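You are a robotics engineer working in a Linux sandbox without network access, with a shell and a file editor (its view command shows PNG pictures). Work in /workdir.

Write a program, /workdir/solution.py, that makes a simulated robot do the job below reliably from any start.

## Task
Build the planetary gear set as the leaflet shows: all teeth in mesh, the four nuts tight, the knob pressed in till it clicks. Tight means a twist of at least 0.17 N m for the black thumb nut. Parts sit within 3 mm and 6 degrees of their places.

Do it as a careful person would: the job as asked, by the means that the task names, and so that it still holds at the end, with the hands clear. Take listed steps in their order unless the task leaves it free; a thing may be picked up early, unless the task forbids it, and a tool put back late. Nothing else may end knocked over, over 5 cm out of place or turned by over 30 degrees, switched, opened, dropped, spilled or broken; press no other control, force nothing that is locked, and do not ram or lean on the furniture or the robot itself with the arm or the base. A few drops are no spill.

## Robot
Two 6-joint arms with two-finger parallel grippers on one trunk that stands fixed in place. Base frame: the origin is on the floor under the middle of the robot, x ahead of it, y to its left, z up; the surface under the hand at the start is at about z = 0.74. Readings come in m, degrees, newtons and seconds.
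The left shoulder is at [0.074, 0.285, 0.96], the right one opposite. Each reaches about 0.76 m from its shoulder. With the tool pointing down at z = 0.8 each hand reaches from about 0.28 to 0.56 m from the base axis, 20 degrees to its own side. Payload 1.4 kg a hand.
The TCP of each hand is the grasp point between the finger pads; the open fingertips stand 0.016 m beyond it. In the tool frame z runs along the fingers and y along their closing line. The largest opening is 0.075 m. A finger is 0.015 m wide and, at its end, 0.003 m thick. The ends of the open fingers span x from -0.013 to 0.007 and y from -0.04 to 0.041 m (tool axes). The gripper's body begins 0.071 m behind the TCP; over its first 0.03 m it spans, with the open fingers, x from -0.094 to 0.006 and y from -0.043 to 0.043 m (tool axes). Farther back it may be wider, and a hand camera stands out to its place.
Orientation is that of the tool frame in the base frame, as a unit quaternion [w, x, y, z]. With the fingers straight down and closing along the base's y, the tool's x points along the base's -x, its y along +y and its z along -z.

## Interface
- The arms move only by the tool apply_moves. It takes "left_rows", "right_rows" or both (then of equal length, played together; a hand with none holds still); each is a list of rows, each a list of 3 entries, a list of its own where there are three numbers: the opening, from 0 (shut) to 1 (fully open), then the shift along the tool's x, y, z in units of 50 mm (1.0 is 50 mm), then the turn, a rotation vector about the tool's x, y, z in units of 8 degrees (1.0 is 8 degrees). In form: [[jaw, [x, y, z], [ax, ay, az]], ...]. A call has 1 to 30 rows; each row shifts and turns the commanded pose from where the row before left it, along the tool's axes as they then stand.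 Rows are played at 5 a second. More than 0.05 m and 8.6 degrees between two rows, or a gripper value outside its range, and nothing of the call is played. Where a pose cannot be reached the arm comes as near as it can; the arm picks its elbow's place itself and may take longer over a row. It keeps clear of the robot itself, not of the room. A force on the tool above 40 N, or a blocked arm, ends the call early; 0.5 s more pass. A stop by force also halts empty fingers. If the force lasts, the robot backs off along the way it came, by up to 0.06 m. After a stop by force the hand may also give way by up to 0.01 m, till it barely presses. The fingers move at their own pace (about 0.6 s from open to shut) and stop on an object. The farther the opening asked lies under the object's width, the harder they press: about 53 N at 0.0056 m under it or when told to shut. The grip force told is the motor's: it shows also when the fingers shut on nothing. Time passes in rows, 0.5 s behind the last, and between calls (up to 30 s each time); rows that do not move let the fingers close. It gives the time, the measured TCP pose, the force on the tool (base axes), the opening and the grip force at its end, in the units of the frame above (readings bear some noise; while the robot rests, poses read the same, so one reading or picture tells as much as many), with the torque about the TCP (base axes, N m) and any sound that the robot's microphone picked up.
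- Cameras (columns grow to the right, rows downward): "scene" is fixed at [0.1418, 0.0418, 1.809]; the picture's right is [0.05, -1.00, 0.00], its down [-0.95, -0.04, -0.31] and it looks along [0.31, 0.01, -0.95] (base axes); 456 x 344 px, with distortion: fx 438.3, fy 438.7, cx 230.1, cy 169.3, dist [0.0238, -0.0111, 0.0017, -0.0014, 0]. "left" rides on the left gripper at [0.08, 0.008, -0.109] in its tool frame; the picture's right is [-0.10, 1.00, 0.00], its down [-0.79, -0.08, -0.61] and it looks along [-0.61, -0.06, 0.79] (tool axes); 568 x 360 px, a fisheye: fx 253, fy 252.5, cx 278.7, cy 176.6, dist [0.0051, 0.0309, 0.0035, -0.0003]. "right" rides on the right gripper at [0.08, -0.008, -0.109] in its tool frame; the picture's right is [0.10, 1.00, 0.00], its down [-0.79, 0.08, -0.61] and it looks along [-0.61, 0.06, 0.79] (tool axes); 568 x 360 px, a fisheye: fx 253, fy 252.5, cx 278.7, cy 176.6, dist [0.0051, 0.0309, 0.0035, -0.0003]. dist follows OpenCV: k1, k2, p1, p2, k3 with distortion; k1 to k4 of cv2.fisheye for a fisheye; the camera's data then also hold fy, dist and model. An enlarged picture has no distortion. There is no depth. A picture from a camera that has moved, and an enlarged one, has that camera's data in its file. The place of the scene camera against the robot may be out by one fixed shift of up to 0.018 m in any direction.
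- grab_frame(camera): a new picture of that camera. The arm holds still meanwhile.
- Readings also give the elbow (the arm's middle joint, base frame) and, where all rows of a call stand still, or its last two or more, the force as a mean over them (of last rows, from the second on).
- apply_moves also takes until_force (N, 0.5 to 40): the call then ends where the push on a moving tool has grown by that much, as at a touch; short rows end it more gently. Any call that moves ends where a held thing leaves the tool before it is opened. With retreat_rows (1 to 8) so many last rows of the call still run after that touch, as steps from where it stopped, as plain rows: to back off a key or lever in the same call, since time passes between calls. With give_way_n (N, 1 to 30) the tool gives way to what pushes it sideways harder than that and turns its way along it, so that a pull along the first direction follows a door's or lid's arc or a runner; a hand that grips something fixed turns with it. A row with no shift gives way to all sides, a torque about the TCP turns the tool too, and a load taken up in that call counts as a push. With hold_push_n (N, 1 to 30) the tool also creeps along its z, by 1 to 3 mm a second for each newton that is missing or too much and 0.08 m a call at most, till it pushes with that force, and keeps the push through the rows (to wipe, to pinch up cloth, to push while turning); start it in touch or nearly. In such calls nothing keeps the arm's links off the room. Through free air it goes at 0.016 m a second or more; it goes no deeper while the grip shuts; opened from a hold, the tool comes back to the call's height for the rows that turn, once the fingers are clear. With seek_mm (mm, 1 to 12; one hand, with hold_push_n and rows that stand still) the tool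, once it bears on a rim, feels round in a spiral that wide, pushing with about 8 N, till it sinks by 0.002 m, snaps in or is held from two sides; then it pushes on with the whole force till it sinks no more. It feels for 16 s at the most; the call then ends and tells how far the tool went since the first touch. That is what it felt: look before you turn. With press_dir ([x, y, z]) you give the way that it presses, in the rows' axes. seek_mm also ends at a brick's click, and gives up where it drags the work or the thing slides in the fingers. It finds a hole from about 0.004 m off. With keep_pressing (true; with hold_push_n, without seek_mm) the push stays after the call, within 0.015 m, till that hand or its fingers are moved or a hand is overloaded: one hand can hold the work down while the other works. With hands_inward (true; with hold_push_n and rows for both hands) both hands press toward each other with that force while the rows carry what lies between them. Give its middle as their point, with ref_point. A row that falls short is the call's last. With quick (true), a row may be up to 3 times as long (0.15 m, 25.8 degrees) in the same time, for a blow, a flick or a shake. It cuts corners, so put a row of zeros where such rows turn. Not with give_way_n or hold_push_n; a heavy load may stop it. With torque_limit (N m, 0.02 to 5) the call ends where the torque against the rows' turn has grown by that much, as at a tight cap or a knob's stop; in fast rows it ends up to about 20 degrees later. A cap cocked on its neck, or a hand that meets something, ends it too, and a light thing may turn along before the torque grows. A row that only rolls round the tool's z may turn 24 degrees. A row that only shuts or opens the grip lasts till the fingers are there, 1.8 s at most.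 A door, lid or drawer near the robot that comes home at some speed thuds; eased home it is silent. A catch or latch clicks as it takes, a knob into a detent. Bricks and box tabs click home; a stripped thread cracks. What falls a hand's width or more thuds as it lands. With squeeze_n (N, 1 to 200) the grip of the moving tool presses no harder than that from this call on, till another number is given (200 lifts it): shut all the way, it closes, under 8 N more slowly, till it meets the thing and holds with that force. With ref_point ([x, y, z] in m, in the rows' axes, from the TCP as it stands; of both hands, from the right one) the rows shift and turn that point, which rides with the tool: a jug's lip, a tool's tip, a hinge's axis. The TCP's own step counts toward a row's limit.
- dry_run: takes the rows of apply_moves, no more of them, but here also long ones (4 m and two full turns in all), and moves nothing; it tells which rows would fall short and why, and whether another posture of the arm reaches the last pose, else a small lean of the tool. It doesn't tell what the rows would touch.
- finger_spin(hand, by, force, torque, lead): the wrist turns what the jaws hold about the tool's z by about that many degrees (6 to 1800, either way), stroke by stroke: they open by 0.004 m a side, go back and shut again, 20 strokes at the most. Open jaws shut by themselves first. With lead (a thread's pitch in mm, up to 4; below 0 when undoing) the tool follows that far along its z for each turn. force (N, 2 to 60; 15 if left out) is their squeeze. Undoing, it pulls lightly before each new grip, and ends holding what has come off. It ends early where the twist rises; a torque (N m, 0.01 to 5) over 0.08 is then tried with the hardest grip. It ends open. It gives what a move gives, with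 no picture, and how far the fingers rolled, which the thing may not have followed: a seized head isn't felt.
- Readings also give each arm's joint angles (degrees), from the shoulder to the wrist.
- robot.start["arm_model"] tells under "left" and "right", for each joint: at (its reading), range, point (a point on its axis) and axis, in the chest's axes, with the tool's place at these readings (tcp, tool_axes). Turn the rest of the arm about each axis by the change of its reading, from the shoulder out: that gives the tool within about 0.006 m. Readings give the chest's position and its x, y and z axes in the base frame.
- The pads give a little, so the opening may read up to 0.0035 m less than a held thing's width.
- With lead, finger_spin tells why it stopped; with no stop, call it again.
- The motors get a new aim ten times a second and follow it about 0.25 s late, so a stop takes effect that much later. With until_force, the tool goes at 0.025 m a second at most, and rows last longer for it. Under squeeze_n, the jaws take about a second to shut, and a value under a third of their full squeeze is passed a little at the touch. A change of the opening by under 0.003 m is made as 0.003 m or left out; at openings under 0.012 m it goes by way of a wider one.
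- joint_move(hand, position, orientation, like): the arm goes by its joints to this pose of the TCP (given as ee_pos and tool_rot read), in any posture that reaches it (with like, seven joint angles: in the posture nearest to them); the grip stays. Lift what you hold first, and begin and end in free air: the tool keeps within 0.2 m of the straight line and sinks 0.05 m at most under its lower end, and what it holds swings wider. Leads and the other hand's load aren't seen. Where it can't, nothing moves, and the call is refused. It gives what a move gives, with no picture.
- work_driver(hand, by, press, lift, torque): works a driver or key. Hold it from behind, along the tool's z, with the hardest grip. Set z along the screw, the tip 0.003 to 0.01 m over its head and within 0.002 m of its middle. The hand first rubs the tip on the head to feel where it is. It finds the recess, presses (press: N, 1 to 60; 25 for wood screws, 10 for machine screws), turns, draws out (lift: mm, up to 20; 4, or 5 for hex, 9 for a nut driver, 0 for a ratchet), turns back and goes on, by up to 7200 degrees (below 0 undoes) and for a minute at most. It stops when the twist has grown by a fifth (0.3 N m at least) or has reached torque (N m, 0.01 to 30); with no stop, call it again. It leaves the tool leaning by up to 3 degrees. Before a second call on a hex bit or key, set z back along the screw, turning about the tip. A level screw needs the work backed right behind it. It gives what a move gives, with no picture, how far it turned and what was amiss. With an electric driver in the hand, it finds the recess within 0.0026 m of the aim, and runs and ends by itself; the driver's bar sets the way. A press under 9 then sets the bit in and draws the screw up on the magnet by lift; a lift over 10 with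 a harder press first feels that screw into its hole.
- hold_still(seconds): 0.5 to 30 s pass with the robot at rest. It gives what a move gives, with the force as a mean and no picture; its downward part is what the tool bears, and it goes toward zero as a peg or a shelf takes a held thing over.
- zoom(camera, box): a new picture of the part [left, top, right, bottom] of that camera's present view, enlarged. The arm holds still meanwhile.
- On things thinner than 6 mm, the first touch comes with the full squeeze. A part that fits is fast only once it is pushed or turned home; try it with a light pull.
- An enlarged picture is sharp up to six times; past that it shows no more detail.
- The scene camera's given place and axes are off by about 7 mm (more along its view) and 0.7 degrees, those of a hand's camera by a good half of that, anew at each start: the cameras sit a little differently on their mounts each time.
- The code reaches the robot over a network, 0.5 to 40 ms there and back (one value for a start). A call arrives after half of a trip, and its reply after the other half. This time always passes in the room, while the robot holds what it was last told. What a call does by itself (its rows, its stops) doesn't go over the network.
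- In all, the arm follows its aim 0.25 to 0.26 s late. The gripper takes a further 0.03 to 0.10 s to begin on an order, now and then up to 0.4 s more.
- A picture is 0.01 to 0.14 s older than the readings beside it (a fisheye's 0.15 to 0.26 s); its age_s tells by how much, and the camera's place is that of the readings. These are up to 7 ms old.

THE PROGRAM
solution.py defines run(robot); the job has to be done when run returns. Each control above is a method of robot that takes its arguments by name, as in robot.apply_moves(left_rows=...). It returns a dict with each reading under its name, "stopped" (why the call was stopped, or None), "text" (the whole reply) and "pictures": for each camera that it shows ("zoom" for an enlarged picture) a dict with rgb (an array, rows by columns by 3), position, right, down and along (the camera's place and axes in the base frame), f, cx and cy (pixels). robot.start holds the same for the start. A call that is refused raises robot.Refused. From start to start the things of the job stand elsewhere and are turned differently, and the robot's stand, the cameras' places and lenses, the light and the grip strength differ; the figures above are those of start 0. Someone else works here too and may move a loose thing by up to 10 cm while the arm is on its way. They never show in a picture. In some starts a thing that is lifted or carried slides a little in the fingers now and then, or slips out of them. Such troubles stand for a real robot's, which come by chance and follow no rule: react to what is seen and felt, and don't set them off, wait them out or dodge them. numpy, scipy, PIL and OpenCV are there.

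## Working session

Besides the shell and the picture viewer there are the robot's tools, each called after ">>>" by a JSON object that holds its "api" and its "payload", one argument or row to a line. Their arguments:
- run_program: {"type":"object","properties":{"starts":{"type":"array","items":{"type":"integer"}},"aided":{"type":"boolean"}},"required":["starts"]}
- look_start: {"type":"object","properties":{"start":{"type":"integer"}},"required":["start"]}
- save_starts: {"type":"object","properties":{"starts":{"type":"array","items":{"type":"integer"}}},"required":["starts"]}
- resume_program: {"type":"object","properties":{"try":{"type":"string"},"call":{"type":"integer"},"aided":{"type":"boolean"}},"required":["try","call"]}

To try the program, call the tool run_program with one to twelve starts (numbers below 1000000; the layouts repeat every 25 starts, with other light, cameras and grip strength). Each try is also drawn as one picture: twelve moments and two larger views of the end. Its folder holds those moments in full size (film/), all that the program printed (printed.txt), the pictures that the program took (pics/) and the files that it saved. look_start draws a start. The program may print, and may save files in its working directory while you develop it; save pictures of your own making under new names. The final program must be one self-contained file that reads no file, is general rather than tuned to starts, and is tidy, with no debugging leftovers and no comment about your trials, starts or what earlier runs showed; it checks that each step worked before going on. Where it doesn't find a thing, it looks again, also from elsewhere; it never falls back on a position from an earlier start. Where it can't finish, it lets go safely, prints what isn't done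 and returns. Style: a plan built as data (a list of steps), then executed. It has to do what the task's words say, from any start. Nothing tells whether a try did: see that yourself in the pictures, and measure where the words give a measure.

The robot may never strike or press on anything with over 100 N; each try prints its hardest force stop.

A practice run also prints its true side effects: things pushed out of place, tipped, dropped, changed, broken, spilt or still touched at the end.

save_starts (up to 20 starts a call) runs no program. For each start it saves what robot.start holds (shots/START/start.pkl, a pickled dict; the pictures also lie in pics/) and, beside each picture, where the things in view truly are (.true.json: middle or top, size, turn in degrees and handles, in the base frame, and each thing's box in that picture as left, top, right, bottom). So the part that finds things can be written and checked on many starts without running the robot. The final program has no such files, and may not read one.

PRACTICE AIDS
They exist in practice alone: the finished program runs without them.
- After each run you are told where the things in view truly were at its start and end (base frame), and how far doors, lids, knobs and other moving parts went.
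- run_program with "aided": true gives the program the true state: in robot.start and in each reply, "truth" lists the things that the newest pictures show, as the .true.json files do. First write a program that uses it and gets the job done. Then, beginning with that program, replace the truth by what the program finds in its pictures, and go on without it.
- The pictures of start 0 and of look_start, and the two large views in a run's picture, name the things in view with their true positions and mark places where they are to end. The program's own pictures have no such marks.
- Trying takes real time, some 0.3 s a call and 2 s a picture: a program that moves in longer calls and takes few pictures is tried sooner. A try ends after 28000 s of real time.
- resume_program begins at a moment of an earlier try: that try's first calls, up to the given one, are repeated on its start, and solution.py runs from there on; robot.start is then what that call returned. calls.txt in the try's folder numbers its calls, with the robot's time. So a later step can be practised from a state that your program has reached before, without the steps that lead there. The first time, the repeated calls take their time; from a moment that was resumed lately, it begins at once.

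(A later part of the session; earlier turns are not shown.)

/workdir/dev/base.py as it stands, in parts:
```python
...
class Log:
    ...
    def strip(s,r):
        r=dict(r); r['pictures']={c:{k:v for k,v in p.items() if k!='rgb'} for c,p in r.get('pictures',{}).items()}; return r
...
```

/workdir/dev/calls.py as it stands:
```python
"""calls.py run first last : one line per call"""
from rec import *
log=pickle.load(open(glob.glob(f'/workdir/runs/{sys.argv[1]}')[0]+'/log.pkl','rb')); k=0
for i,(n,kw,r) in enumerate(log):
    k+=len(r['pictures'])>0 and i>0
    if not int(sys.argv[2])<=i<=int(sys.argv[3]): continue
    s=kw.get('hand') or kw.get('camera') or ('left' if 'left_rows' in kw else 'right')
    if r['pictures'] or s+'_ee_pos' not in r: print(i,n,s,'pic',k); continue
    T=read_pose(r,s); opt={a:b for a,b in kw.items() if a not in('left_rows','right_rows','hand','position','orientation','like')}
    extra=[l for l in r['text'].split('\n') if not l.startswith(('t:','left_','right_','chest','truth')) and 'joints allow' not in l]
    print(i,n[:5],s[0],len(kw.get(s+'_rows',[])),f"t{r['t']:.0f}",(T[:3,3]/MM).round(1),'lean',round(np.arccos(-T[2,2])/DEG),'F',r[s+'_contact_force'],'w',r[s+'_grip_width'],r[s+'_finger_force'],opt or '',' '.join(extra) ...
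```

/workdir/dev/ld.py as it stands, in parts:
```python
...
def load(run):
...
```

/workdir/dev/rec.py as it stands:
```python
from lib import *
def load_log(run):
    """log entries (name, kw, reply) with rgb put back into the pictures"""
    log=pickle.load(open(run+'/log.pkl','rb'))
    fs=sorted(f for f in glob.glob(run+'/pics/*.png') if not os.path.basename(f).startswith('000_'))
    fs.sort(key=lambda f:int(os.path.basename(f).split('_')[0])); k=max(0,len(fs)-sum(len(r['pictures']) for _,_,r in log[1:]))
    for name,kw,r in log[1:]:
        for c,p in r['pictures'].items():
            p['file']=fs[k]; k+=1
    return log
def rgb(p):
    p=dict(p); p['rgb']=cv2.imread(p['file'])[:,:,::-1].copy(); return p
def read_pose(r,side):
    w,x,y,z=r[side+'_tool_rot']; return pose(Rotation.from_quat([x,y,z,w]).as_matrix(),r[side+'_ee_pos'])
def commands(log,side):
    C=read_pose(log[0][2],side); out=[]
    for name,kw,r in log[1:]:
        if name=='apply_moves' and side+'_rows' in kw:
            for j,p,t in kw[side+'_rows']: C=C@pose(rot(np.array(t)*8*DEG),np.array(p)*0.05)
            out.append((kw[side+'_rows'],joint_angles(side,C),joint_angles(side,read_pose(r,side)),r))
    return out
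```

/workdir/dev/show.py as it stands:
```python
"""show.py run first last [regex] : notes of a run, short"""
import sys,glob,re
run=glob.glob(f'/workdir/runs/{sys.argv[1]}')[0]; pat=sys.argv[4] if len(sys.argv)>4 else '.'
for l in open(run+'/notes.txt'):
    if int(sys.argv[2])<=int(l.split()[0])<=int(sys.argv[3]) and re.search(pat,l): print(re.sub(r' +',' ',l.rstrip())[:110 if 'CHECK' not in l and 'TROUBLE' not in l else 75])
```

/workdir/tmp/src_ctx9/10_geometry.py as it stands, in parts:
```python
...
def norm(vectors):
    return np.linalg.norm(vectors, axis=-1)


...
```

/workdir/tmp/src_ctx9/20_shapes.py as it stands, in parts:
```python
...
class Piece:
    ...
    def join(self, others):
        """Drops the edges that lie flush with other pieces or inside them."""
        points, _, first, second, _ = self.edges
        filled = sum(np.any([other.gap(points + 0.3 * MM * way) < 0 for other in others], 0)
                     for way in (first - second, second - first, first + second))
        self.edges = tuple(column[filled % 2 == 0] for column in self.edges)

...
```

View /workdir/tmp/m.png

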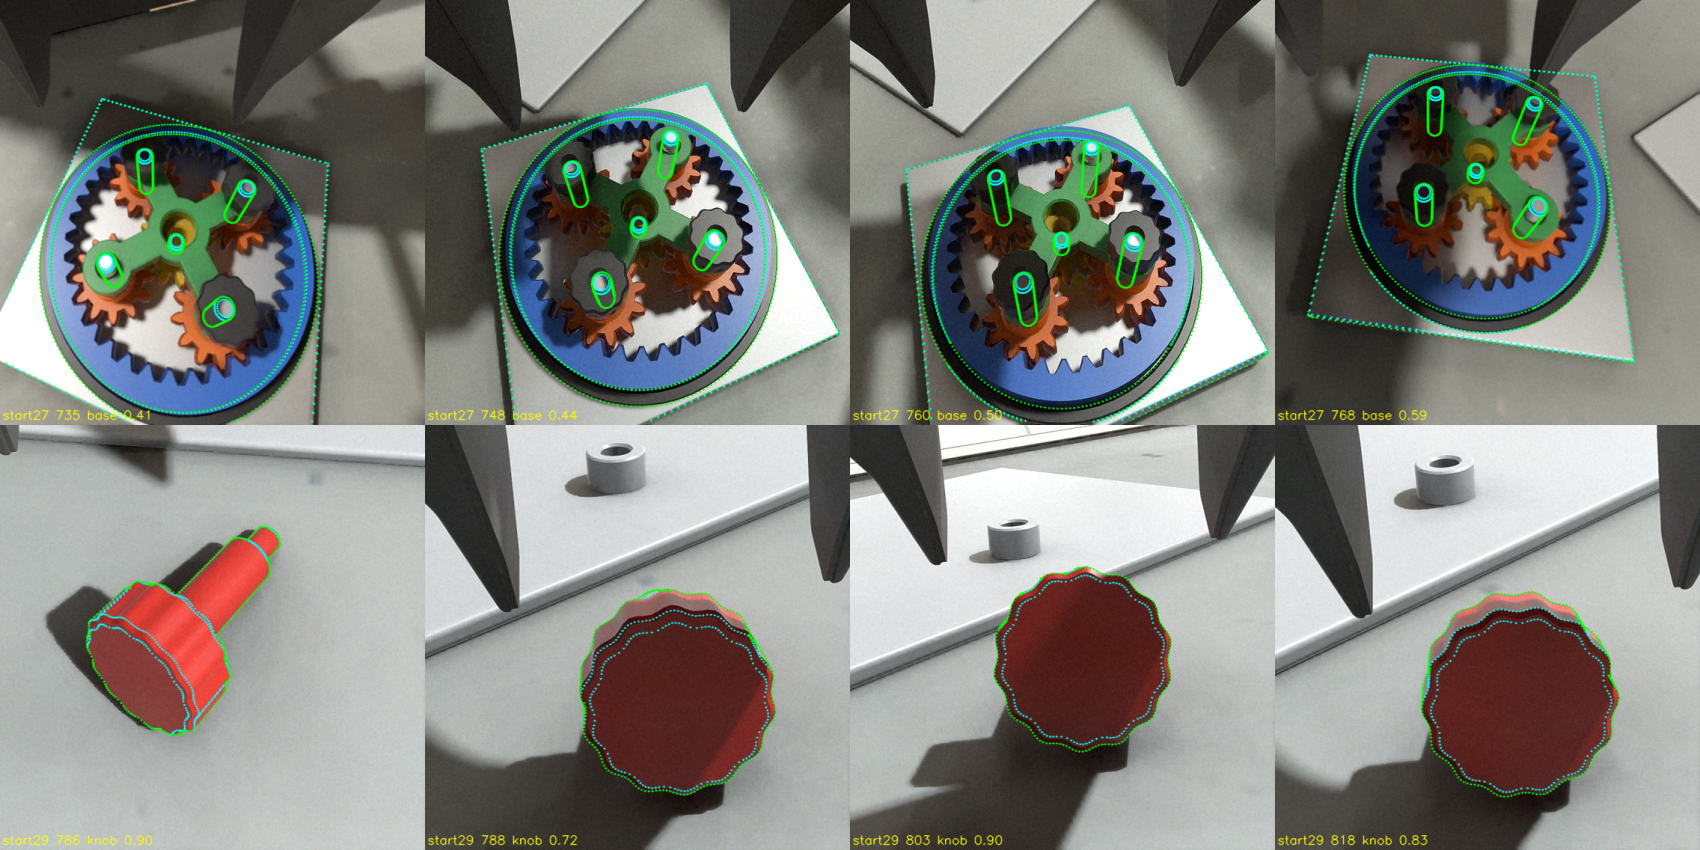

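```bash
cd /workdir && cat src/40_arm.py src/60_moves.py; cat > tmp/t7.py <<'EOF'
import pickle,sys,numpy as np
log=pickle.load(open(f'/workdir/runs/{sys.argv[1]}/log.pkl','rb')); side=sys.argv[2]
for i in map(int,sys.argv[3:]):
    r=log[i][2]
    if side+'_ee_pos' in r: print(i,r[side+'_joint angles'],r[side+'_ee_pos'],r['stopped'])
EOF
python tmp/t7.py 034_start29 left 787 789 790 791 792 802 804 805 806 807 819;  python tmp/t7.py 034_start49 right 988 998
```

```text
# ---------------------------------------------------------------- the arms

SHOULDERS = {"left": np.array([0.06, 0.3, 0.96]), "right": np.array([0.06, -0.3, 0.96])}
JOINT_LOW = np.array([-120, -70, 26, -82, -80, -110]) * DEG
JOINT_HIGH = np.array([120, 110, 150, 82, 80, 110]) * DEG
STIFFNESS = np.array([80.0, 80, 80, 10, 10, 10])
FRICTION = np.array([0.15, 0.7, 0.38, 0.25, 0.27, 0.3]) * DEG
BACKLASH = np.array([0.11, 0, 0, 0, 0.09, 0.1]) * DEG
DEAD_BAND = FRICTION + BACKLASH
RUN_UP_WAYS = np.array([1, 0, 0, 0, 1, 1])
MOST_SAG = 1.5 * DEG
TRUNK_FRONT = 0.15
FULL_OPENING = 75 * MM
POINTING_DOWN = np.diag([-1.0, 1.0, -1.0])


def links(side, angles):
    """The tool's pose, and a point and the axis of each joint."""
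    first = pose(rz(angles[0]), SHOULDERS[side])
    second = first @ pose(ry(angles[1]), [0.02, 0, 0])
    third = second @ pose(ry(angles[2] - np.pi / 2), [0, 0, 0.264])
    fourth = third @ pose(ry(angles[3]), [0.245, 0, 0.06])
    fifth = fourth @ pose(rz(-angles[4]), [0.074, 0, 0])
    tool = fifth @ pose(rx(angles[5])) @ pose(ry(np.pi / 2), [0.1663, 0, -0.044])
    points = np.array([frame[:3, 3] for frame in (first, second, third, fourth, fifth, fifth)])
    return tool, points, np.array([UP, second[:3, 1], third[:3, 1], fourth[:3, 1], -fifth[:3, 2], fifth[:3, 0]])


def joint_angles(side, tool):
    """The angles that give a tool pose; where it is too far, those of the stretched arm."""
    wrist = carry(tool, [-0.044, 0, -0.1663]) - SHOULDERS[side]
    turn = heading(wrist)
    axes = rz(-turn) @ tool[:3, :3]
    sway, pitch = -np.arcsin(np.clip(axes[1, 2], -1, 1)), np.arctan2(-axes[2, 2], axes[0, 2])
    out, up = np.hypot(*wrist[:2]) - 0.02 - 0.074 * np.cos(pitch), wrist[2] + 0.074 * np.sin(pitch)
    span, way = np.clip(np.hypot(out, up), 0.05, 0.5137), np.arctan2(out, up)
    lift = way - np.arccos((0.264 ** 2 + span ** 2 - 0.245 ** 2 - 0.06 ** 2) / (0.528 * span))
    forearm = np.arctan2(0.264 * np.cos(lift) - span * np.cos(way), span * np.sin(way) - 0.264 * np.sin(lift)) + np.arctan2(0.06, 0.245)
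    roll = (ry(pitch) @ rz(-sway)).T @ axes @ ry(-np.pi / 2)
    return np.array([turn, lift, forearm - lift + np.pi / 2, pitch - forearm, sway, np.arctan2(roll[2, 1], roll[1, 1])])


def joint_rates(side, angles, point):
    """How a point that rides with the tool shifts and turns with each joint."""
    _, points, axes = links(side, angles)
    return np.hstack([np.cross(axes, point - points), axes]).T


def aimed(position, facing=0.0, lean=0.0):
    """A tool pose that points down, with the camera behind it as seen along facing, and leans that way."""
    return pose(rz(facing) @ ry(-lean) @ POINTING_DOWN, position)


def camera_pose(picture):
    left, _, right = np.linalg.svd(np.array([picture["right"], picture["down"], picture["along"]]).T)
    return pose(left @ right, picture["position"])


class Arm:
    """One arm, driven in true poses: it allows for its joints' offsets and for their friction."""

    def __init__(self, robot, side):
        self.robot, self.side, self.sign = robot, side, 1 if side == "left" else -1
        self.offsets, self.sag, self.trim, self.trend, self.lag, self.slack = np.zeros((6, 6))
        self.held, self.gains, self.in_step, self.rows, self.heard = None, np.ones(3), True, 0, ""
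        self.take(robot.start)
        self.opening = self.width
        self.command = self.aim = self.angles
        self.lens = robot.grab_frame(camera=side)["pictures"][side]
        self.given_mount = inverse(links(side, self.angles)[0]) @ camera_pose(self.lens)
        self.mount = self.finger_mount = self.given_mount

    def take(self, reply):
        """Notes a reply's readings; the rounded pose and joint angles together are finer than either."""
        w, x, y, z = reply[f"{self.side}_tool_rot"]
        read = pose(Rotation.from_quat([x, y, z, w]).as_matrix(), reply[f"{self.side}_ee_pos"])
        angles = (np.array(reply[f"{self.side}_joint angles"])[[0, 1, 3, 4, 5, 6]] - [0, 0, 0, 0, 90, 0]) * DEG
        angles *= [-self.sign, 1, 1, 1, -self.sign, -self.sign]
        tool = links(self.side, angles)[0]
        weights = np.repeat([1 / (0.06 * MM), 1 / (0.06 * DEG)], 3) * 0.03 * DEG
        rates = weights[:, None] * joint_rates(self.side, angles, tool[:3, 3])
        self.motors = angles + np.linalg.solve(rates.T @ rates + np.eye(6), rates.T @ (weights * difference(read, tool)))
        self.width, self.reply = reply[f"{self.side}_grip_width"], reply
        self.force, self.twist = np.array(reply[f"{self.side}_contact_force"]), reply[f"{self.side}_torque"][2]
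        self.heard += " ".join(line for line in reply.get("text", "").lower().splitlines() if line.startswith("heard"))
        return reply

    @property
    def angles(self):
        return self.motors - self.slack

    def tool_at(self, angles):
        return links(self.side, angles + self.offsets)[0]

    @property
    def tool(self):
        return self.tool_at(self.angles)

    @property
    def goal(self):
        return self.tool_at(self.aim)

    def solve(self, tool):
        """The joint readings for a pose, or for the nearest one that is within reach."""
        return np.clip(joint_angles(self.side, tool) - self.offsets, JOINT_LOW, JOINT_HIGH)

    def strain(self, tool):
        """How awkward a pose is for the arm; infinite where it is out of reach."""
        angles = self.solve(tool)
        leeway = min(np.minimum(angles - JOINT_LOW, JOINT_HIGH - angles).min() / (14 * DEG),
                     (carry(tool, BODY_CORNERS)[:, 0].min() - TRUNK_FRONT) / 0.03)
        if leeway <= 0:
            return np.inf
        return max(0, 1 - leeway) ** 2 + 0.5 * angles[4] ** 2 + 0.2 * angles[5] ** 2

    def play(self, commands, rest=0, **options):
        """Sends commanded joint angles as rows."""
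        jaw = float(np.clip(self.opening / FULL_OPENING, 0, 1))
        rows, here, way = [], links(self.side, self.command)[0], np.zeros(6)
        slack, motors = self.slack, self.motors
        for command in commands:
            lag, way = self.lag + command - self.command, way + np.abs(command - self.command)
            self.lag = np.clip(lag, -FRICTION, FRICTION)
            self.slack = np.clip(self.slack + lag - self.lag, -BACKLASH, BACKLASH)
            there = links(self.side, command)[0]
            step = inverse(here) @ there
            turn = rotvec(step[:3, :3])
            count = int(max(norm(step[:3, 3]) / 0.048, norm(turn) / (8.3 * DEG)) / (3 if options.get("quick") else 1)) + 1
            rows += [[jaw, (rot(turn * k / count).T @ step[:3, 3] / count / 0.05).tolist(), (turn / count / (8 * DEG)).tolist()]
                     for k in range(count)]
            here, self.command = there, command
        rows += [[jaw, [0, 0, 0], [0, 0, 0]]] * rest
        self.rows += len(rows)
        for first in range(0, len(rows), 30):
            reply = self.take(self.robot.apply_moves(**{f"{self.side}_rows": rows[first:first + 30]}, **options))
            if reply["stopped"] or "out of reach" in reply["text"]:
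                self.rebase()
                return False
        self.slack = np.where(way < 1.2 * DEG, np.clip(slack + self.motors - motors, -BACKLASH, BACKLASH), self.slack)
        return True

    def rebase(self):
        """After a stop, goes on from where the arm is."""
        self.aim, self.command, self.in_step = self.angles, self.angles + self.sag, False
        self.trend, self.trim = np.zeros((2, 6))

    def get_in_step(self):
        """In free air, tells the robot the commanded pose outright, since the rows add up with small errors."""
        self.aim = np.clip(self.aim, JOINT_LOW, JOINT_HIGH)
        command = self.aim + self.sag + DEAD_BAND * self.trend
        tool = links(self.side, command)[0]
        with suppress(self.robot.Refused):
            self.take(self.robot.joint_move(hand=self.side, position=tool[:3, 3].tolist(), like=list(self.reply[f"{self.side}_joint angles"]),
                                            orientation=np.roll(Rotation.from_matrix(tool[:3, :3]).as_quat(), 1).tolist()))
            self.command, self.trim, self.in_step, self.rows = command, np.zeros(6), True, 0

    def learn_sag(self):
        """At rest in free air, what the joints lag beyond their friction is put down to sag."""
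        lag = self.command - self.angles - self.sag - self.trim
        beyond = lag - np.clip(lag, -1.2 * DEAD_BAND, 1.2 * DEAD_BAND)
        self.sag = np.clip(self.sag + 0.3 * beyond + 0.2 * (np.abs(self.trend) > 0.99) * (lag - DEAD_BAND * self.trend), -MOST_SAG, MOST_SAG)

    def relax(self):
        """Takes the command back to where the arm is, so that it presses on nothing."""
        self.aim, self.trend = self.angles, np.zeros(6)
        return self.play([self.lead(self.aim)])

    def lead(self, angles, push=(0, 0, 0)):
        """The command that brings the joints to these angles against their friction, with a push at the fingertips."""
        self.trend = np.clip(self.trend + (angles - self.aim) / (0.15 * DEG), -1, 1)
        self.aim = angles
        load = np.array(push) @ joint_rates(self.side, angles + self.offsets, carry(self.goal, UP * 0.02))[:3]
        return angles + self.sag + self.trim + DEAD_BAND * self.trend + load / STIFFNESS

    def line(self, target, pace, push=(0, 0, 0)):
        start = self.goal
        turn = norm(rotvec(start[:3, :3].T @ target[:3, :3]))
        count = int(max(norm(target[:3, 3] - start[:3, 3]), turn * 0.27) / pace) + 1
        return [self.lead(self.solve(blend(start, target, (k + 1) / count)), push) for k in range(count)]

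    def glide(self, *targets, pace=0.03, push=(0, 0, 0), rest=0, **options):
        """Moves in straight lines, by pace metres a row."""
        return self.play([command for target in targets for command in self.line(target, pace, push)], rest, **options)

    def settle(self, target, point, tolerance, tries=3):
        """Brings a point of the tool to where the target pose has it, and returns by how much it is off.

        The arm comes slowly from a little above, so that each joint is dragged the same way and lags alike every time."""
        end = self.solve(target)
        run = end - self.solve(shifted(target, UP * 7 * MM))
        run = np.where(RUN_UP_WAYS == 0, np.sign(run), RUN_UP_WAYS) * np.maximum(np.abs(run), 0.6 * DEG)
        for attempt in range(tries + 1):
            miss = norm(difference(target, self.tool, point) * [1, 1, 0.5, 0.04, 0.04, 0.03])
            note("   settle", gap6(difference(target, self.tool, point)))  #dev
            if miss < tolerance * (1 + 0.2 * attempt) or attempt == tries:
                self.trim, self.aim = np.clip(self.trim + self.aim - end, -MOST_SAG, MOST_SAG), end
                return miss
            if attempt:
                self.trim = np.clip(self.trim + 0.55 * (end - self.angles), -MOST_SAG, MOST_SAG)
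            back = np.linspace(self.aim, end - run, int(norm(self.goal[:3, 3] - self.tool_at(end - run)[:3, 3]) / (3 * MM)) + 3)
            if not self.play([self.lead(angles) for angles in (*back[1:], *(end - run * np.linspace(1, 0, 16)[:, None] ** 1.3))], rest=1):
                return np.inf

    def set_opening(self, opening, rest=1, **options):
        self.opening = opening
        return self.play([], rest, **options)

    def view(self, picture):
        angles = joint_angles(self.side, camera_pose(picture) @ inverse(self.given_mount)) - self.slack
        return View(picture, self.tool_at(angles) @ self.mount, self.gains, angles)

    def glance(self):
        return self.view(self.robot.grab_frame(camera=self.side)["pictures"][self.side])

    def zoom(self, points, margin=1.2):
        """An enlarged picture of the place where these points are, or None if that is out of view."""
        view, bounds = View(self.lens, self.tool @ self.mount), np.array(self.lens["rgb"].shape[1::-1])
        pixels = view.project(points)
        if not view.covers(pixels).any():
            return None
        low, high = np.clip([pixels.min(0), pixels.max(0)], 0, bounds)
        half = np.clip((high - low).max() * margin / 2, 40, bounds.min() / 2)
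        middle = np.clip((low + high) / 2, half, bounds - half)
        box = np.r_[middle - half, middle + half].round().astype(int).tolist()
        return self.view(self.robot.zoom(camera=self.side, box=box)["pictures"]["zoom"])

    def has_lost(self):
        """Whether the fingers have closed farther than the held part allows."""
        return self.width < (self.held.hold.width - 4.5) * MM

    def fingers(self):
        return finger_shape(round(self.width, 4)), self.tool

    def in_view(self):
        """What the hand itself puts before its camera."""
        return [self.fingers()] + ([(self.held.shape, self.tool @ self.held.frame)] if self.held else [])

    def find_fingers(self, view):
        """Corrects the camera's place on the hand from a picture of the open fingers."""
        tool = view.frame @ inverse(self.mount)
        fits = [fit_shape([view], finger_shape(round(self.width, 4)), shifted(tool, view.frame[:3, 2] * depth), (), (9, 6, 4, 2, 1, 0.6),
                          10 * MM, 0.4 * DEG) for depth in (-14 * MM, 0, 14 * MM)]
        best = max(fits, key=Fit.merit)
        if best.score > 0.5:
            self.mount = self.finger_mount = inverse(best.frame) @ view.frame
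        return best.score > 0.5


def calibrate(arms, sightings):
    """Finds the joints' offsets and the cameras' mounts that make all sightings of the level base agree.

    A sighting is (arm, joint angles, the base in the camera's frame, the number of the place where it stood).
    """
    spread = np.r_[np.array([1, 1, 1.2, 1.5, 2.5, 4]) * DEG, [0.5 * MM] * 3, [0.4 * DEG] * 3]
    noise = np.array([0.5 * MM, 0.6 * MM, 0.6 * MM, 0.15 * DEG, 0.15 * DEG, 0.2 * DEG])
    places = {place: arm.tool_at(angles) @ arm.mount @ seen for arm, angles, seen, place in sightings}

    def misses(values):
        for arm, own in zip(arms, values[:12 * len(arms)].reshape(-1, 12) * spread):
            arm.offsets, arm.mount = own[:6], shifted(turned(arm.finger_mount, rot(own[9:]), UP * 16 * MM), own[6:9])
        level = {place: pose(rz(spin(frame) + turn * DEG), np.r_[frame[:2, 3] + np.array([x, y]) * MM, TABLE])
                 for (place, frame), (x, y, turn) in zip(places.items(), values[12 * len(arms):].reshape(-1, 3))}
        gaps = [difference(arm.tool_at(angles) @ arm.mount @ seen, level[place]) for arm, angles, seen, place in sightings]
        gaps = np.array(gaps)
        gaps[:, 5] = wrap(gaps[:, 5], BASE.period)
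        return np.r_[(gaps / noise).ravel(), values[:12 * len(arms)]]

    start = np.r_[np.ravel([np.r_[arm.offsets / spread[:6], np.zeros(6)] for arm in arms]), np.zeros(3 * len(places))]
    rough = least_squares(misses, start, loss="soft_l1", f_scale=3, max_nfev=8).x
    return misses(least_squares(misses, rough, loss="cauchy", f_scale=2, max_nfev=12).x)[:6 * len(sightings)].reshape(-1, 6) * noise


# ---------------------------------------------------------------- getting about

CRUISE = TABLE + 0.05


def travel(arm, target, relief, rest=2):
    """Takes the hand and what it holds to a pose, as low as is clear. True if nothing stopped it."""
    cloud = hand_skin(arm.width, arm.opening)[::3]
    if arm.held:
        cloud = np.vstack([cloud, carry(arm.held.frame, arm.held.shape.points)])

    def raised(frame, lift):
        return arm.tool_at(arm.solve(shifted(frame, UP * lift)))

    def lift_for(frame, least=TABLE):
        lift = max(least - carry(frame, cloud)[:, 2].min(), 0)
        while lift < 0.15 and (room := relief.room(carry(raised(frame, lift), cloud), 14 * MM)) < 14 * MM:
            lift += min(16 * MM - room, 0.03)
        return lift

    if not arm.in_step or arm.rows > 40:
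        if not arm.in_step or relief.room(carry(arm.goal, cloud), 5 * MM) < 8 * MM:
            arm.glide(raised(arm.goal, lift_for(arm.goal) + 5 * MM), pace=0.012)
        arm.get_in_step()
    start, first, last = arm.goal, arm.aim, arm.solve(target)
    target = arm.tool_at(last)
    count = int(max(norm(target[:3, 3] - start[:3, 3]) / 0.025, np.abs(last - first).max() / (7 * DEG))) + 1
    frames = [pose(arm.tool_at(first + (last - first) * share)[:3, :3], blend(start, target, share)[:3, 3])
              for share in np.linspace(0, 1, count + 1)]
    least = CRUISE if norm((target - start)[:2, 3]) > 0.06 else TABLE
    lifts = maximum_filter1d([lift_for(frame, least) for frame in frames], 5, mode="nearest")
    way = [raised(frame, lift) for frame, lift in zip(frames, lifts)]
    commands = arm.line(way[0], 0.02) + arm.line(way[0], 0.02) if lifts[0] > 0 else []
    commands += [command for frame in way[1:] for command in arm.line(frame, 0.04)]
    if lifts[-1] > 0:
        commands += arm.line(way[-1], 0.02) + arm.line(target, 0.015)
    if rest:
        commands[-1:] = np.linspace(([arm.command] + commands)[-2], commands[-1], 6)[[3, 4, 5]]
    if not arm.play(commands, rest):
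        return False
    if rest:
        arm.learn_sag()
    return True


def viewpoint(arm, point, spot, bench, aside=0.0, lean=0.0):
    """A clear pose from which the camera sees a point at about that spot of the tool's frame, or None."""
    cloud, relief, options = hand_skin(FULL_OPENING)[::3], bench.relief(), []
    radial = heading(point - SHOULDERS[arm.side])
    for back, turn, tip in product((0, 0.025, 0.05, 0.09), np.array([0, -20, 20, -45, 45, -70, 70]) * DEG, np.arange(-20, 50, 10) * DEG):
        cost = back / 0.03 + abs(turn) / (35 * DEG) + abs(tip - lean) / (30 * DEG)
        if options and cost > min(options)[0]:
            continue
        tool = aimed(point, radial + aside + turn, tip) @ pose(position=-np.array(spot) - UP * back)
        cost += arm.strain(tool)
        if cost < np.inf and relief.room(carry(tool, cloud), 10 * MM) > 10 * MM and bench.furniture.shows(carry(tool, arm.mount[:3, 3]), point):
            options.append((cost, len(options), tool))
    return min(options)[2] if options else None


787 [-27.6, 4.2, 0.0, 147.1, 9.9, 65.1, -53.4] [0.3102, 0.3878, 0.802] None
789 [-29.8, 10.7, 0.0, 150.2, -3.4, 61.6, -54.5] [0.321, 0.395, 0.7783] None
790 [-29.8, 10.7, 0.0, 150.3, -2.7, 61.6, -54.2] [0.3179, 0.3927, 0.7777] None
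791 [-30.0, 10.4, 0.0, 150.2, -3.3, 61.7, -54.7] [0.3209, 0.3962, 0.7799] None
792 [-29.9, 10.6, 0.0, 150.0, -3.1, 61.5, -54.4] [0.3211, 0.3951, 0.7793] None
802 [-39.1, 8.4, 0.0, 147.8, 8.5, 46.8, -71.2] [0.3127, 0.398, 0.8017] None
804 [-37.8, 15.1, 0.0, 149.9, -1.7, 48.4, -71.3] [0.3151, 0.3974, 0.7733] None
805 [-38.1, 15.2, 0.0, 150.0, -2.1, 48.6, -71.4] [0.3144, 0.3996, 0.7723] None
806 [-38.2, 14.9, 0.0, 150.1, -1.9, 48.4, -71.3] [0.3149, 0.3997, 0.7736] None
807 [-38.0, 14.9, 0.0, 150.1, -2.6, 48.4, -71.7] [0.3167, 0.4007, 0.774] None
819 [-28.2, 12.3, 0.0, 147.3, 3.2, 63.6, -59.6] [0.3147, 0.391, 0.7736] None
988 [68.2, 48.7, 0.0, 70.0, 62.8, 130.9, 85.0] [0.2985, 0.0914, 0.8405] None
998 [67.8, 47.7, 0.0, 72.1, 61.5, 130.1, 84.5] [0.2972, 0.0873, 0.8387] None
```

```bash
cd /workdir && cat > tmp/t8.py <<'EOF'
import pickle,sys,glob,numpy as np,re
mx=[]
for run in sorted(glob.glob('/workdir/runs/03[234]_start*')):
    log=pickle.load(open(run+'/log.pkl','rb')); ev=[]; m=[0,0]
    for i,(n,kw,r) in enumerate(log):
        t=r.get('text','')
        for k,side in enumerate(('left','right')):
            if side+'_joint angles' in r and side+'_rows' in kw:
                j=r[side+'_joint angles']; m[k]=max(m[k],j[0])
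                if 'out of reach' in t: ev.append((i,side[0],np.round(j).astype(int).tolist(),re.search(r'row \d+: ([^;)]*)',t).group(1)[:30] if re.search(r'row \d+: ([^;)]*)',t) else ''))
    print(run[-11:],m,ev[:2],len(ev))
EOF
python tmp/t8.py; python dev/show.py 034_start49 128 175 | head -50
```

```text
/032_start1 [56.4, 68.7] [] 0
032_start10 [64.8, 70.7] [] 0
032_start16 [57.0, 55.5] [] 0
032_start19 [69.4, 59.9] [] 0
/032_start3 [65.1, 64.2] [] 0
/032_start5 [68.8, 61.2] [] 0
033_start26 [51.4, 66.7] [] 0
033_start30 [68.3, 62.6] [] 0
033_start31 [61.6, 64.3] [] 0
033_start33 [55.3, 61.7] [] 0
033_start34 [53.8, 66.1] [] 0
033_start35 [63.4, 62.7] [] 0
033_start37 [53.9, 64.5] [] 0
033_start41 [65.2, 64.7] [] 0
033_start42 [57.0, 64.1] [] 0
033_start44 [55.7, 64.7] [] 0
033_start45 [60.7, 63.5] [] 0
033_start46 [61.9, 66.1] [] 0
034_start25 [51.6, 62.5] [] 0
034_start27 [59.4, 66.6] [] 0
034_start29 [57.6, 66.9] [] 0
034_start32 [51.2, 64.1] [] 0
034_start36 [59.2, 65.4] [] 0
034_start38 [55.3, 63.1] [] 0
034_start39 [54.7, 65.1] [] 0
034_start40 [51.0, 68.6] [] 0
034_start43 [54.1, 63.8] [] 0
034_start47 [53.4, 63.7] [] 0
034_start48 [60.6, 55.5] [] 0
034_start49 [50.8, 77.4] [(988, 'r', [68, 49, 0, 70, 63, 131, 85], "the arm would meet the robot's"), (998, 'r', [68, 48, 0, 72, 62, 130, 84], "the arm would meet the robot's")] 10
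128 seen knob 0.77 tilt 72.40 [494.4 405.4 757.0] moved [16.3 -4.5 -16.2]
129 seen knob 0.78 tilt 72.40 [494.4 405.5 757.3] moved [-0.0 0.0 0.3]
129 CHECKPOINT 0 built
129 STEP 0 ring
131 seen ring 0.77 tilt 0.00 [643.1 383.5 754.1] moved [4.1 2.1 1.1]
131 grasp ring left fit lean 0.00 in part 0.00 roll 0.00 open 30.50
133 seen ring 0.72 tilt 0.00 [649.0 383.9 753.9] moved [5.9 0.3 -0.2]
134 settle [0.4 0.1 3.4 -0.1 -0.0 -0.0]
135 settle [1.5 1.1 3.8 -0.1 -0.1 0.2]
136 settle [2.2 0.9 3.1 -0.0 -0.4 0.1]
137 settle [3.8 0.4 6.2 0.2 -1.1 -0.2]
140 TROUBLE the hand did not get to the ring
143 STEP 0 ring
146 seen ring 0.76 tilt 0.00 [640.3 381.6 754.7] moved [-8.8 -2.3 0.8]
146 grasp ring left fit lean 15.00 in part 15.00 roll 0.00 open 30.50
148 seen ring 0.75 tilt 0.00 [644.1 383.2 754.3] moved [3.8 1.7 -0.4]
149 settle [-0.7 -0.4 0.1 0.0 0.4 -0.1]
150 grip [-2.1 -0.7 0.0 -0.0 0.6 -0.1] width 13.30
154 held tight 0.15 free 0.16 [0.6 0.5 0.4 -0.8 1.4 0.1]
154 held 0.70 [-6.6 0.0 -6.1 7.6 -6.9 3.6]
155 base 0.31 [-1.7 19.9 -0.2 -0.0 -0.1 69.2]
155 TROUBLE the base is not where it was ri(-37,-58,z18,t1)
157 held tight 0.20 free 0.23 [1.1 0.2 0.4 -2.3 1.1 0.9]
157 held 0.80 [2.1 0.0 8.9 -7.6 1.3 2.0]
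160 held tight 0.79 free 0.79 [-0.0 -0.0 0.0 -0.0 -0.0 0.0]
160 held 0.79 [0.0 0.1 -0.1 -0.0 -0.0 -0.0]
161 put ring [283.7 377.9 741.3] tilt 1.10 lean 10.87 [-0.6 0.9 0.8]
166 base 0.05 [-4.2 0.9 0.6 -0.1 0.0 82.3]
```

```bash
cd /workdir && python dev/show.py 034_start49 365 475 'seen|grasp|grip|settle|TROUBLE|put' | cut -c1-100 | head -48; echo 40; python dev/show.py 034_start40 385 420 'seen|grasp|grip|settle|TROUBLE|put' | head -20; echo 43; python dev/show.py 034_start43 395 430 'seen|grasp|grip|TROUBLE|put|held' | head; python dev/calls.py 034_start43 405 409
```

```text
372 seen planet 0.89 tilt 0.00 [597.6 -385.2 756.1] moved [8.8 1.9 -0.9]
372 grasp planet right fit lean 15.00 in part 15.00 roll 0.00 open 38.00
374 seen planet 0.87 tilt 0.00 [601.7 -384.3 757.0] moved [4.1 0.9 0.9]
375 settle [0.7 0.5 3.2 0.2 -0.4 -0.0]
379 TROUBLE the hand did not get to the planet ri(0,0,z14) bu(0,-0,z14) bu(
386 seen planet 0.91 tilt 0.00 [610.8 -114.1 756.8] moved [8.6 8.4 -0.2]
386 grasp planet right stand lean 30.00 in part 30.00 roll 0.00 open 38.00
388 seen planet 0.88 tilt 0.00 [608.5 -114.8 756.2] moved [-2.3 -0.7 -0.5]
389 settle [0.3 -0.4 -0.6 -0.1 -0.3 0.1]
390 grip [0.4 -0.5 -0.6 -0.1 -0.3 0.1] width 20.50
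397 put planet [330.0 233.8 740.3] tilt 0.80 lean 30.33 [0.6 -0.3 3.2]
403 seen planet 0.76 tilt 0.00 [330.8 232.8 751.9] moved [0.9 -0.9 -0.3]
403 grasp planet left fit lean 0.00 in part 0.00 roll 0.00 open 38.00
405 seen planet 0.79 tilt 0.00 [331.3 233.0 751.4] moved [0.5 0.2 -0.5]
406 settle [0.5 -0.4 0.1 -0.3 -0.3 0.1]
407 grip [0.8 -0.5 1.3 -0.3 -0.1 -0.0] width 20.20
412 settle [2.4 -1.3 -7.5 0.0 0.1 -1.1]
413 settle [1.4 1.2 -0.2 -0.1 -0.1 0.2]
414 settle [0.9 0.2 0.6 0.1 -0.1 0.1]
436 seen planet 0.90 tilt 13.02 [634.4 -239.4 753.7] moved [11.5 4.9 -3.3]
436 grasp planet right stand lean 24.48 in part 37.50 roll 0.00 open 38.00
438 seen planet 0.90 tilt 12.92 [636.2 -238.3 754.6] moved [1.9 1.2 0.8]
439 settle [0.3 -0.0 0.2 -0.1 -0.2 0.3]
440 grip [-0.3 -0.5 0.8 -0.1 -0.1 0.3] width 27.40
443 TROUBLE the planet was not gripped ri(1,0,z14) bu(1,1,z14) pl(1,1,z14) 
449 seen planet 0.89 tilt 0.00 [596.8 -384.4 755.0] moved [-4.9 -0.1 -2.0]
449 grasp planet right fit lean 15.00 in part 15.00 roll 0.00 open 38.00
451 seen planet 0.86 tilt 0.00 [602.8 -384.3 756.7] moved [6.0 0.1 1.7]
452 settle [1.3 0.9 1.4 0.0 -0.4 0.1]
453 settle [0.6 -0.4 2.8 -0.3 -0.2 -0.1]
454 grip [1.4 -0.9 3.1 -0.2 -0.3 0.1] width 0.00
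457 TROUBLE the planet was not gripped ri(1,0,z14) bu(1,1,z14) pl(1,1,z14) 
463 seen planet 0.89 tilt 10.16 [645.4 -240.6 753.9] moved [9.1 -2.3 -0.6]
463 grasp planet right stand lean 27.79 in part 37.50 roll 0.00 open 38.00
465 seen planet 0.91 tilt 10.13 [642.6 -241.3 753.6] moved [-2.7 -0.7 -0.3]
466 settle [3.0 0.1 3.7 0.1 -0.6 -0.4]
467 settle [3.2 0.5 5.4 -0.0 -0.5 0.0]
468 settle [1.1 1.1 -0.6 -0.1 -0.2 0.1]
469 grip [0.0 1.0 -0.7 -0.2 0.0 0.1] width 20.90
40
389 seen planet 0.85 tilt 0.00 [600.2 -201.4 757.4] moved [5.9 2.2 0.4]
389 grasp planet right fit lean 7.50 in part 7.50 roll 0.00 open 38.00
391 seen planet 0.70 tilt 0.00 [606.5 -198.8 759.3] moved [6.3 2.6 1.9]
392 settle [4.1 3.9 -5.4 1.4 -0.4 -0.3]
393 settle [4.8 4.0 -5.2 0.9 -0.4 0.0]
394 settle [-0.1 1.7 -8.5 0.9 0.8 0.1]
395 settle [3.2 3.3 -4.7 0.8 -0.2 0.3]
398 TROUBLE the hand did not get to the planet ri(0,-1,z14) bu(0,-0,z14) pl
404 seen planet 0.89 tilt 2.68 [595.7 -132.4 745.3] moved [-6.3 0.9 -11.7]
404 grasp planet right stand lean 19.82 in part 22.50 roll 0.00 open 38.00
406 seen planet 0.84 tilt 0.00 [608.3 -127.7 758.3] moved [12.6 4.7 13.0]
406 TROUBLE the planet is not where it was ri(0,-1,z14) bu(0,-0,z14) pl(-1,
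411 seen planet 0.88 tilt 0.00 [607.2 -128.2 758.8] moved [11.5 4.2 13.5]
412 seen planet 0.88 tilt 0.00 [607.3 -128.1 758.8] moved [0.1 0.0 -0.0]
412 grasp planet right stand lean 22.50 in part 22.50 roll 0.00 open 38.00
415 seen planet 0.87 tilt 0.00 [609.4 -127.4 758.7] moved [2.0 0.8 -0.1]
416 settle [0.2 -0.3 0.2 0.1 0.3 -0.1]
417 grip [0.5 -0.8 0.0 -0.1 0.2 -0.2] width 20.10
43
401 seen planet 0.86 tilt 12.83 [586.8 -369.8 752.1] moved [10.8 -0.9 -4.9]
401 grasp planet right stand lean 17.17 in part 30.00 roll 0.00 open 38.00
403 seen planet 0.87 tilt 12.77 [585.9 -369.2 751.6] moved [-0.9 0.6 -0.4]
406 grip [-0.1 -0.6 -3.3 -0.1 0.3 0.0] width 19.90
409 TROUBLE the planet has left the fingers ri(0,0,z14) bu(-0,0,z14) pl(-1,
405 apply r 21 t1030 [ 595.1 -362.1  774.9] lean 20 F [0.3, 0.4, 0.7] w 0.0378 0.0  
406 apply r 1 t1031 [ 596.  -361.9  778.9] lean 20 F [0.5, 0.1, 1.3] w 0.0199 51.0  
407 apply r 4 t1033 [ 595.4 -362.2  799.1] lean 20 F [1.3, -0.1, -0.7] w 0.0199 50.1  
408 joint r 0 t1034 [ 595.4 -362.3  798.9] lean 20 F [1.1, 0.0, -0.1] w 0.0199 50.6  
409 apply r 23 t1038 [ 339.3 -229.5  804.3] lean 32 F [-0.2, 0.3, 0.9] w 0.0 39.2  stopped in row 22 (right hand): the held thing left the tool; the commanded pose is now the measured one
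```

```bash
cd /workdir && cat > tmp/t9.py <<'EOF'
import pickle,sys,glob,numpy as np,re
rows=[]
for run in sorted(glob.glob('/workdir/runs/03[34]_start*')):
    log=pickle.load(open(run+'/log.pkl','rb')); L=[l.split() for l in open(run+'/notes.txt')]
    for k,l in enumerate(L):
        if l[1]=='grasp':
            side=l[3]; out='?'; j=None; n=0; moved=None
            for m in L[k+1:k+14]:
                if m[1]=='seen' and moved is None: moved=np.linalg.norm([float(x.strip('[]')) for x in m[-3:]])
                if m[1]=='settle' and out=='?': j=log[int(m[0])][2].get(side+'_joint angles',j); n+=1
                if m[1]=='grip': out='g'
                if m[1]=='TROUBLE': out=' '.join(m[2:8]); break
                if m[1]=='held': out='ok'; break
            if j: rows.append((j[3],out,n,moved or 0,l[2],run[-7:],l[0]))
for lo,hi in ((0,28),(28,32),(32,36),(36,42),(42,50),(50,70),(70,140),(140,146),(146,160)):
    r=[x for x in rows if lo<=x[0]<hi]
    if r: print(lo,hi,len(r),'fail',sum(x[1] not in('ok','g') for x in r),'settles %.1f'%np.mean([x[2] for x in r]),'moved %.1f'%np.mean([x[3] for x in r]),[(x[4],x[5][-2:],x[6],x[1][4:22]) for x in r if x[1] not in('ok','g')][:5])
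EOF
python tmp/t9.py
```

```text
0 28 3 fail 2 settles 3.7 moved 5.4 [('planet', '40', '389', 'hand did not get t'), ('ring', '49', '131', 'hand did not get t')]
28 32 3 fail 1 settles 1.3 moved 3.4 [('planet', '49', '449', 'planet was not gri')]
32 36 9 fail 2 settles 2.4 moved 1.7 [('planet', '35', '325', 'hand did not get t'), ('planet', '49', '372', 'hand did not get t')]
36 42 47 fail 1 settles 1.9 moved 1.2 [('nut', '46', '640', 'nut was not grippe')]
42 50 71 fail 1 settles 1.5 moved 0.9 [('planet', '49', '436', 'planet was not gri')]
50 70 114 fail 2 settles 1.6 moved 0.7 [('planet', '35', '340', 'planet was not gri'), ('planet', '43', '401', 'planet has left th')]
70 140 245 fail 6 settles 1.3 moved 0.9 [('nut', '41', '487', 'nut has left the f'), ('knob', '41', '1581', 'hand did not get t'), ('knob', '41', '1596', 'knob has left the '), ('nut', '45', '689', 'hand did not get t'), ('nut', '46', '1008', 'nut was not grippe')]
140 146 7 fail 2 settles 2.3 moved 0.4 [('planet', '26', '378', 'hand did not get t'), ('knob', '35', '876', 'knob has left the ')]
146 160 3 fail 2 settles 3.0 moved 1.8 [('knob', '29', '786', 'hand did not get t'), ('knob', '29', '801', 'hand did not get t')]
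```

```bash
cd /workdir && grep -E "seen (planet|nut|sun) 0\.[5-9][0-9] tilt 1[3-8][0-9]" runs/034_start*/notes.txt | grep -v start48 | cut -c1-130 | head; grep -n "class Fit" -A14 src/30_vision.py; sed -n 40,60p src/50_bench.py; cat dev/reloc.py | head -30
```

```text
167:class Fit:
168-    frame: np.ndarray
169-    score: float = 0.0
170-    seen: float = 0.0
171-    information: np.ndarray = field(default_factory=lambda: np.zeros((6, 6)))
172-
173-    def merit(self):
174-        return self.score
175-
176-
177-def fit_shape(views, shape, guess, others=(), reaches=(4, 2, 1, 0.6), shift=20 * MM, turn=30 * DEG, prior=None):
178-    """Refines a part's pose until its edges lie on those of the pictures.
179-
180-    reaches: how far, in mm, each pass looks for edges. shift and turn: how far the pose may stray from
181-    the prior, for all axes or for each. The score is the share of the outline that was matched.
@dataclass(eq=False)
class Thing:
    """A loose part. Until it is measured from near by, its frame only tells about where it is."""
    shape: Shape
    frame: np.ndarray
    votes: float = 1.0
    measured: bool = False
    failures: int = 0
    hold: object = None

    @property
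    def middle(self):
        return carry(self.frame, self.shape.middle)

    @property
    def bottom(self):
        return carry(self.frame, self.shape.points)[:, 2].min()

    @property
    def is_doubtful(self):
        return not self.measured and self.votes < 0.45
"""reloc.py run:call ... | reloc.py random N [tag] : locate() again on kept pictures"""
import sys,re,random; sys.path.insert(0,'/workdir/dev')
from off import *
np.set_printoptions(suppress=True,linewidth=200,precision=1)
cases=[]
if sys.argv[1]=='random':
    for run in sorted(glob.glob('/workdir/runs/03[3-9]*')):
        for l in open(run+'/notes.txt'):
            m=re.match(r'(\d+)\s+seen (\w+) ([\d.]+)',l)
            if m and float(m[3])>0.55 and m[2] in sys.argv[3].split(','): cases.append((os.path.basename(run),int(m[1])))
    random.seed(1); cases=sorted(random.sample(cases,int(sys.argv[2])))
else: cases=[(a.split(':')[0],int(a.split(':')[1])) for a in sys.argv[1:]]
cur=None
for run,c in cases:
    if run!=cur: log=load_log(run); F=pickle.load(open(f'/workdir/runs/{run}/fits.pkl','rb')); notes=open(f'/workdir/runs/{run}/notes.txt').read(); cur=run
    b=restore(run,max([s for s in states(run) if s<=c] or states(run)[:1]))
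    i,tag,number,frame,things,score=[f for f in F if f[0]==c and f[1] not in('base','held','placed')][0]
    shape=g[tag.upper()]; v,f=view_at(b,log,number); v.frame=frame; f=(f[0],frame@inverse(b.arms[log[number][1]['camera']=='right'].mount))
    old=things[0][1]; m=re.search(rf'^{c}\s+seen .*moved \[(.*)\]',notes,re.M)
    prior=shifted(old,-np.array(m[1].split(),float)*MM) if m else old
    t=time.time(); fit=locate(v,shape,prior,not m,b.bench.floors(carry(prior,shape.middle)),b.bench.assembly()+[f])
    mid=carry(fit.frame,shape.middle); tr=[np.array(x['centre']) for x in log[number][2].get('truth') or [] if 'centre' in x]
    tr=min(tr,key=lambda p:norm(p-mid)) if tr else mid*0
    print(run[9:],c,tag,'old %.2f t%.0f'%(score,tilt(old)/DEG),(carry(old,shape.middle)-tr)/MM,'new %.2f t%.0f'%(fit.score,tilt(fit.frame)/DEG),(mid-tr)/MM,'%.1fs'%(time.time()-t))
```

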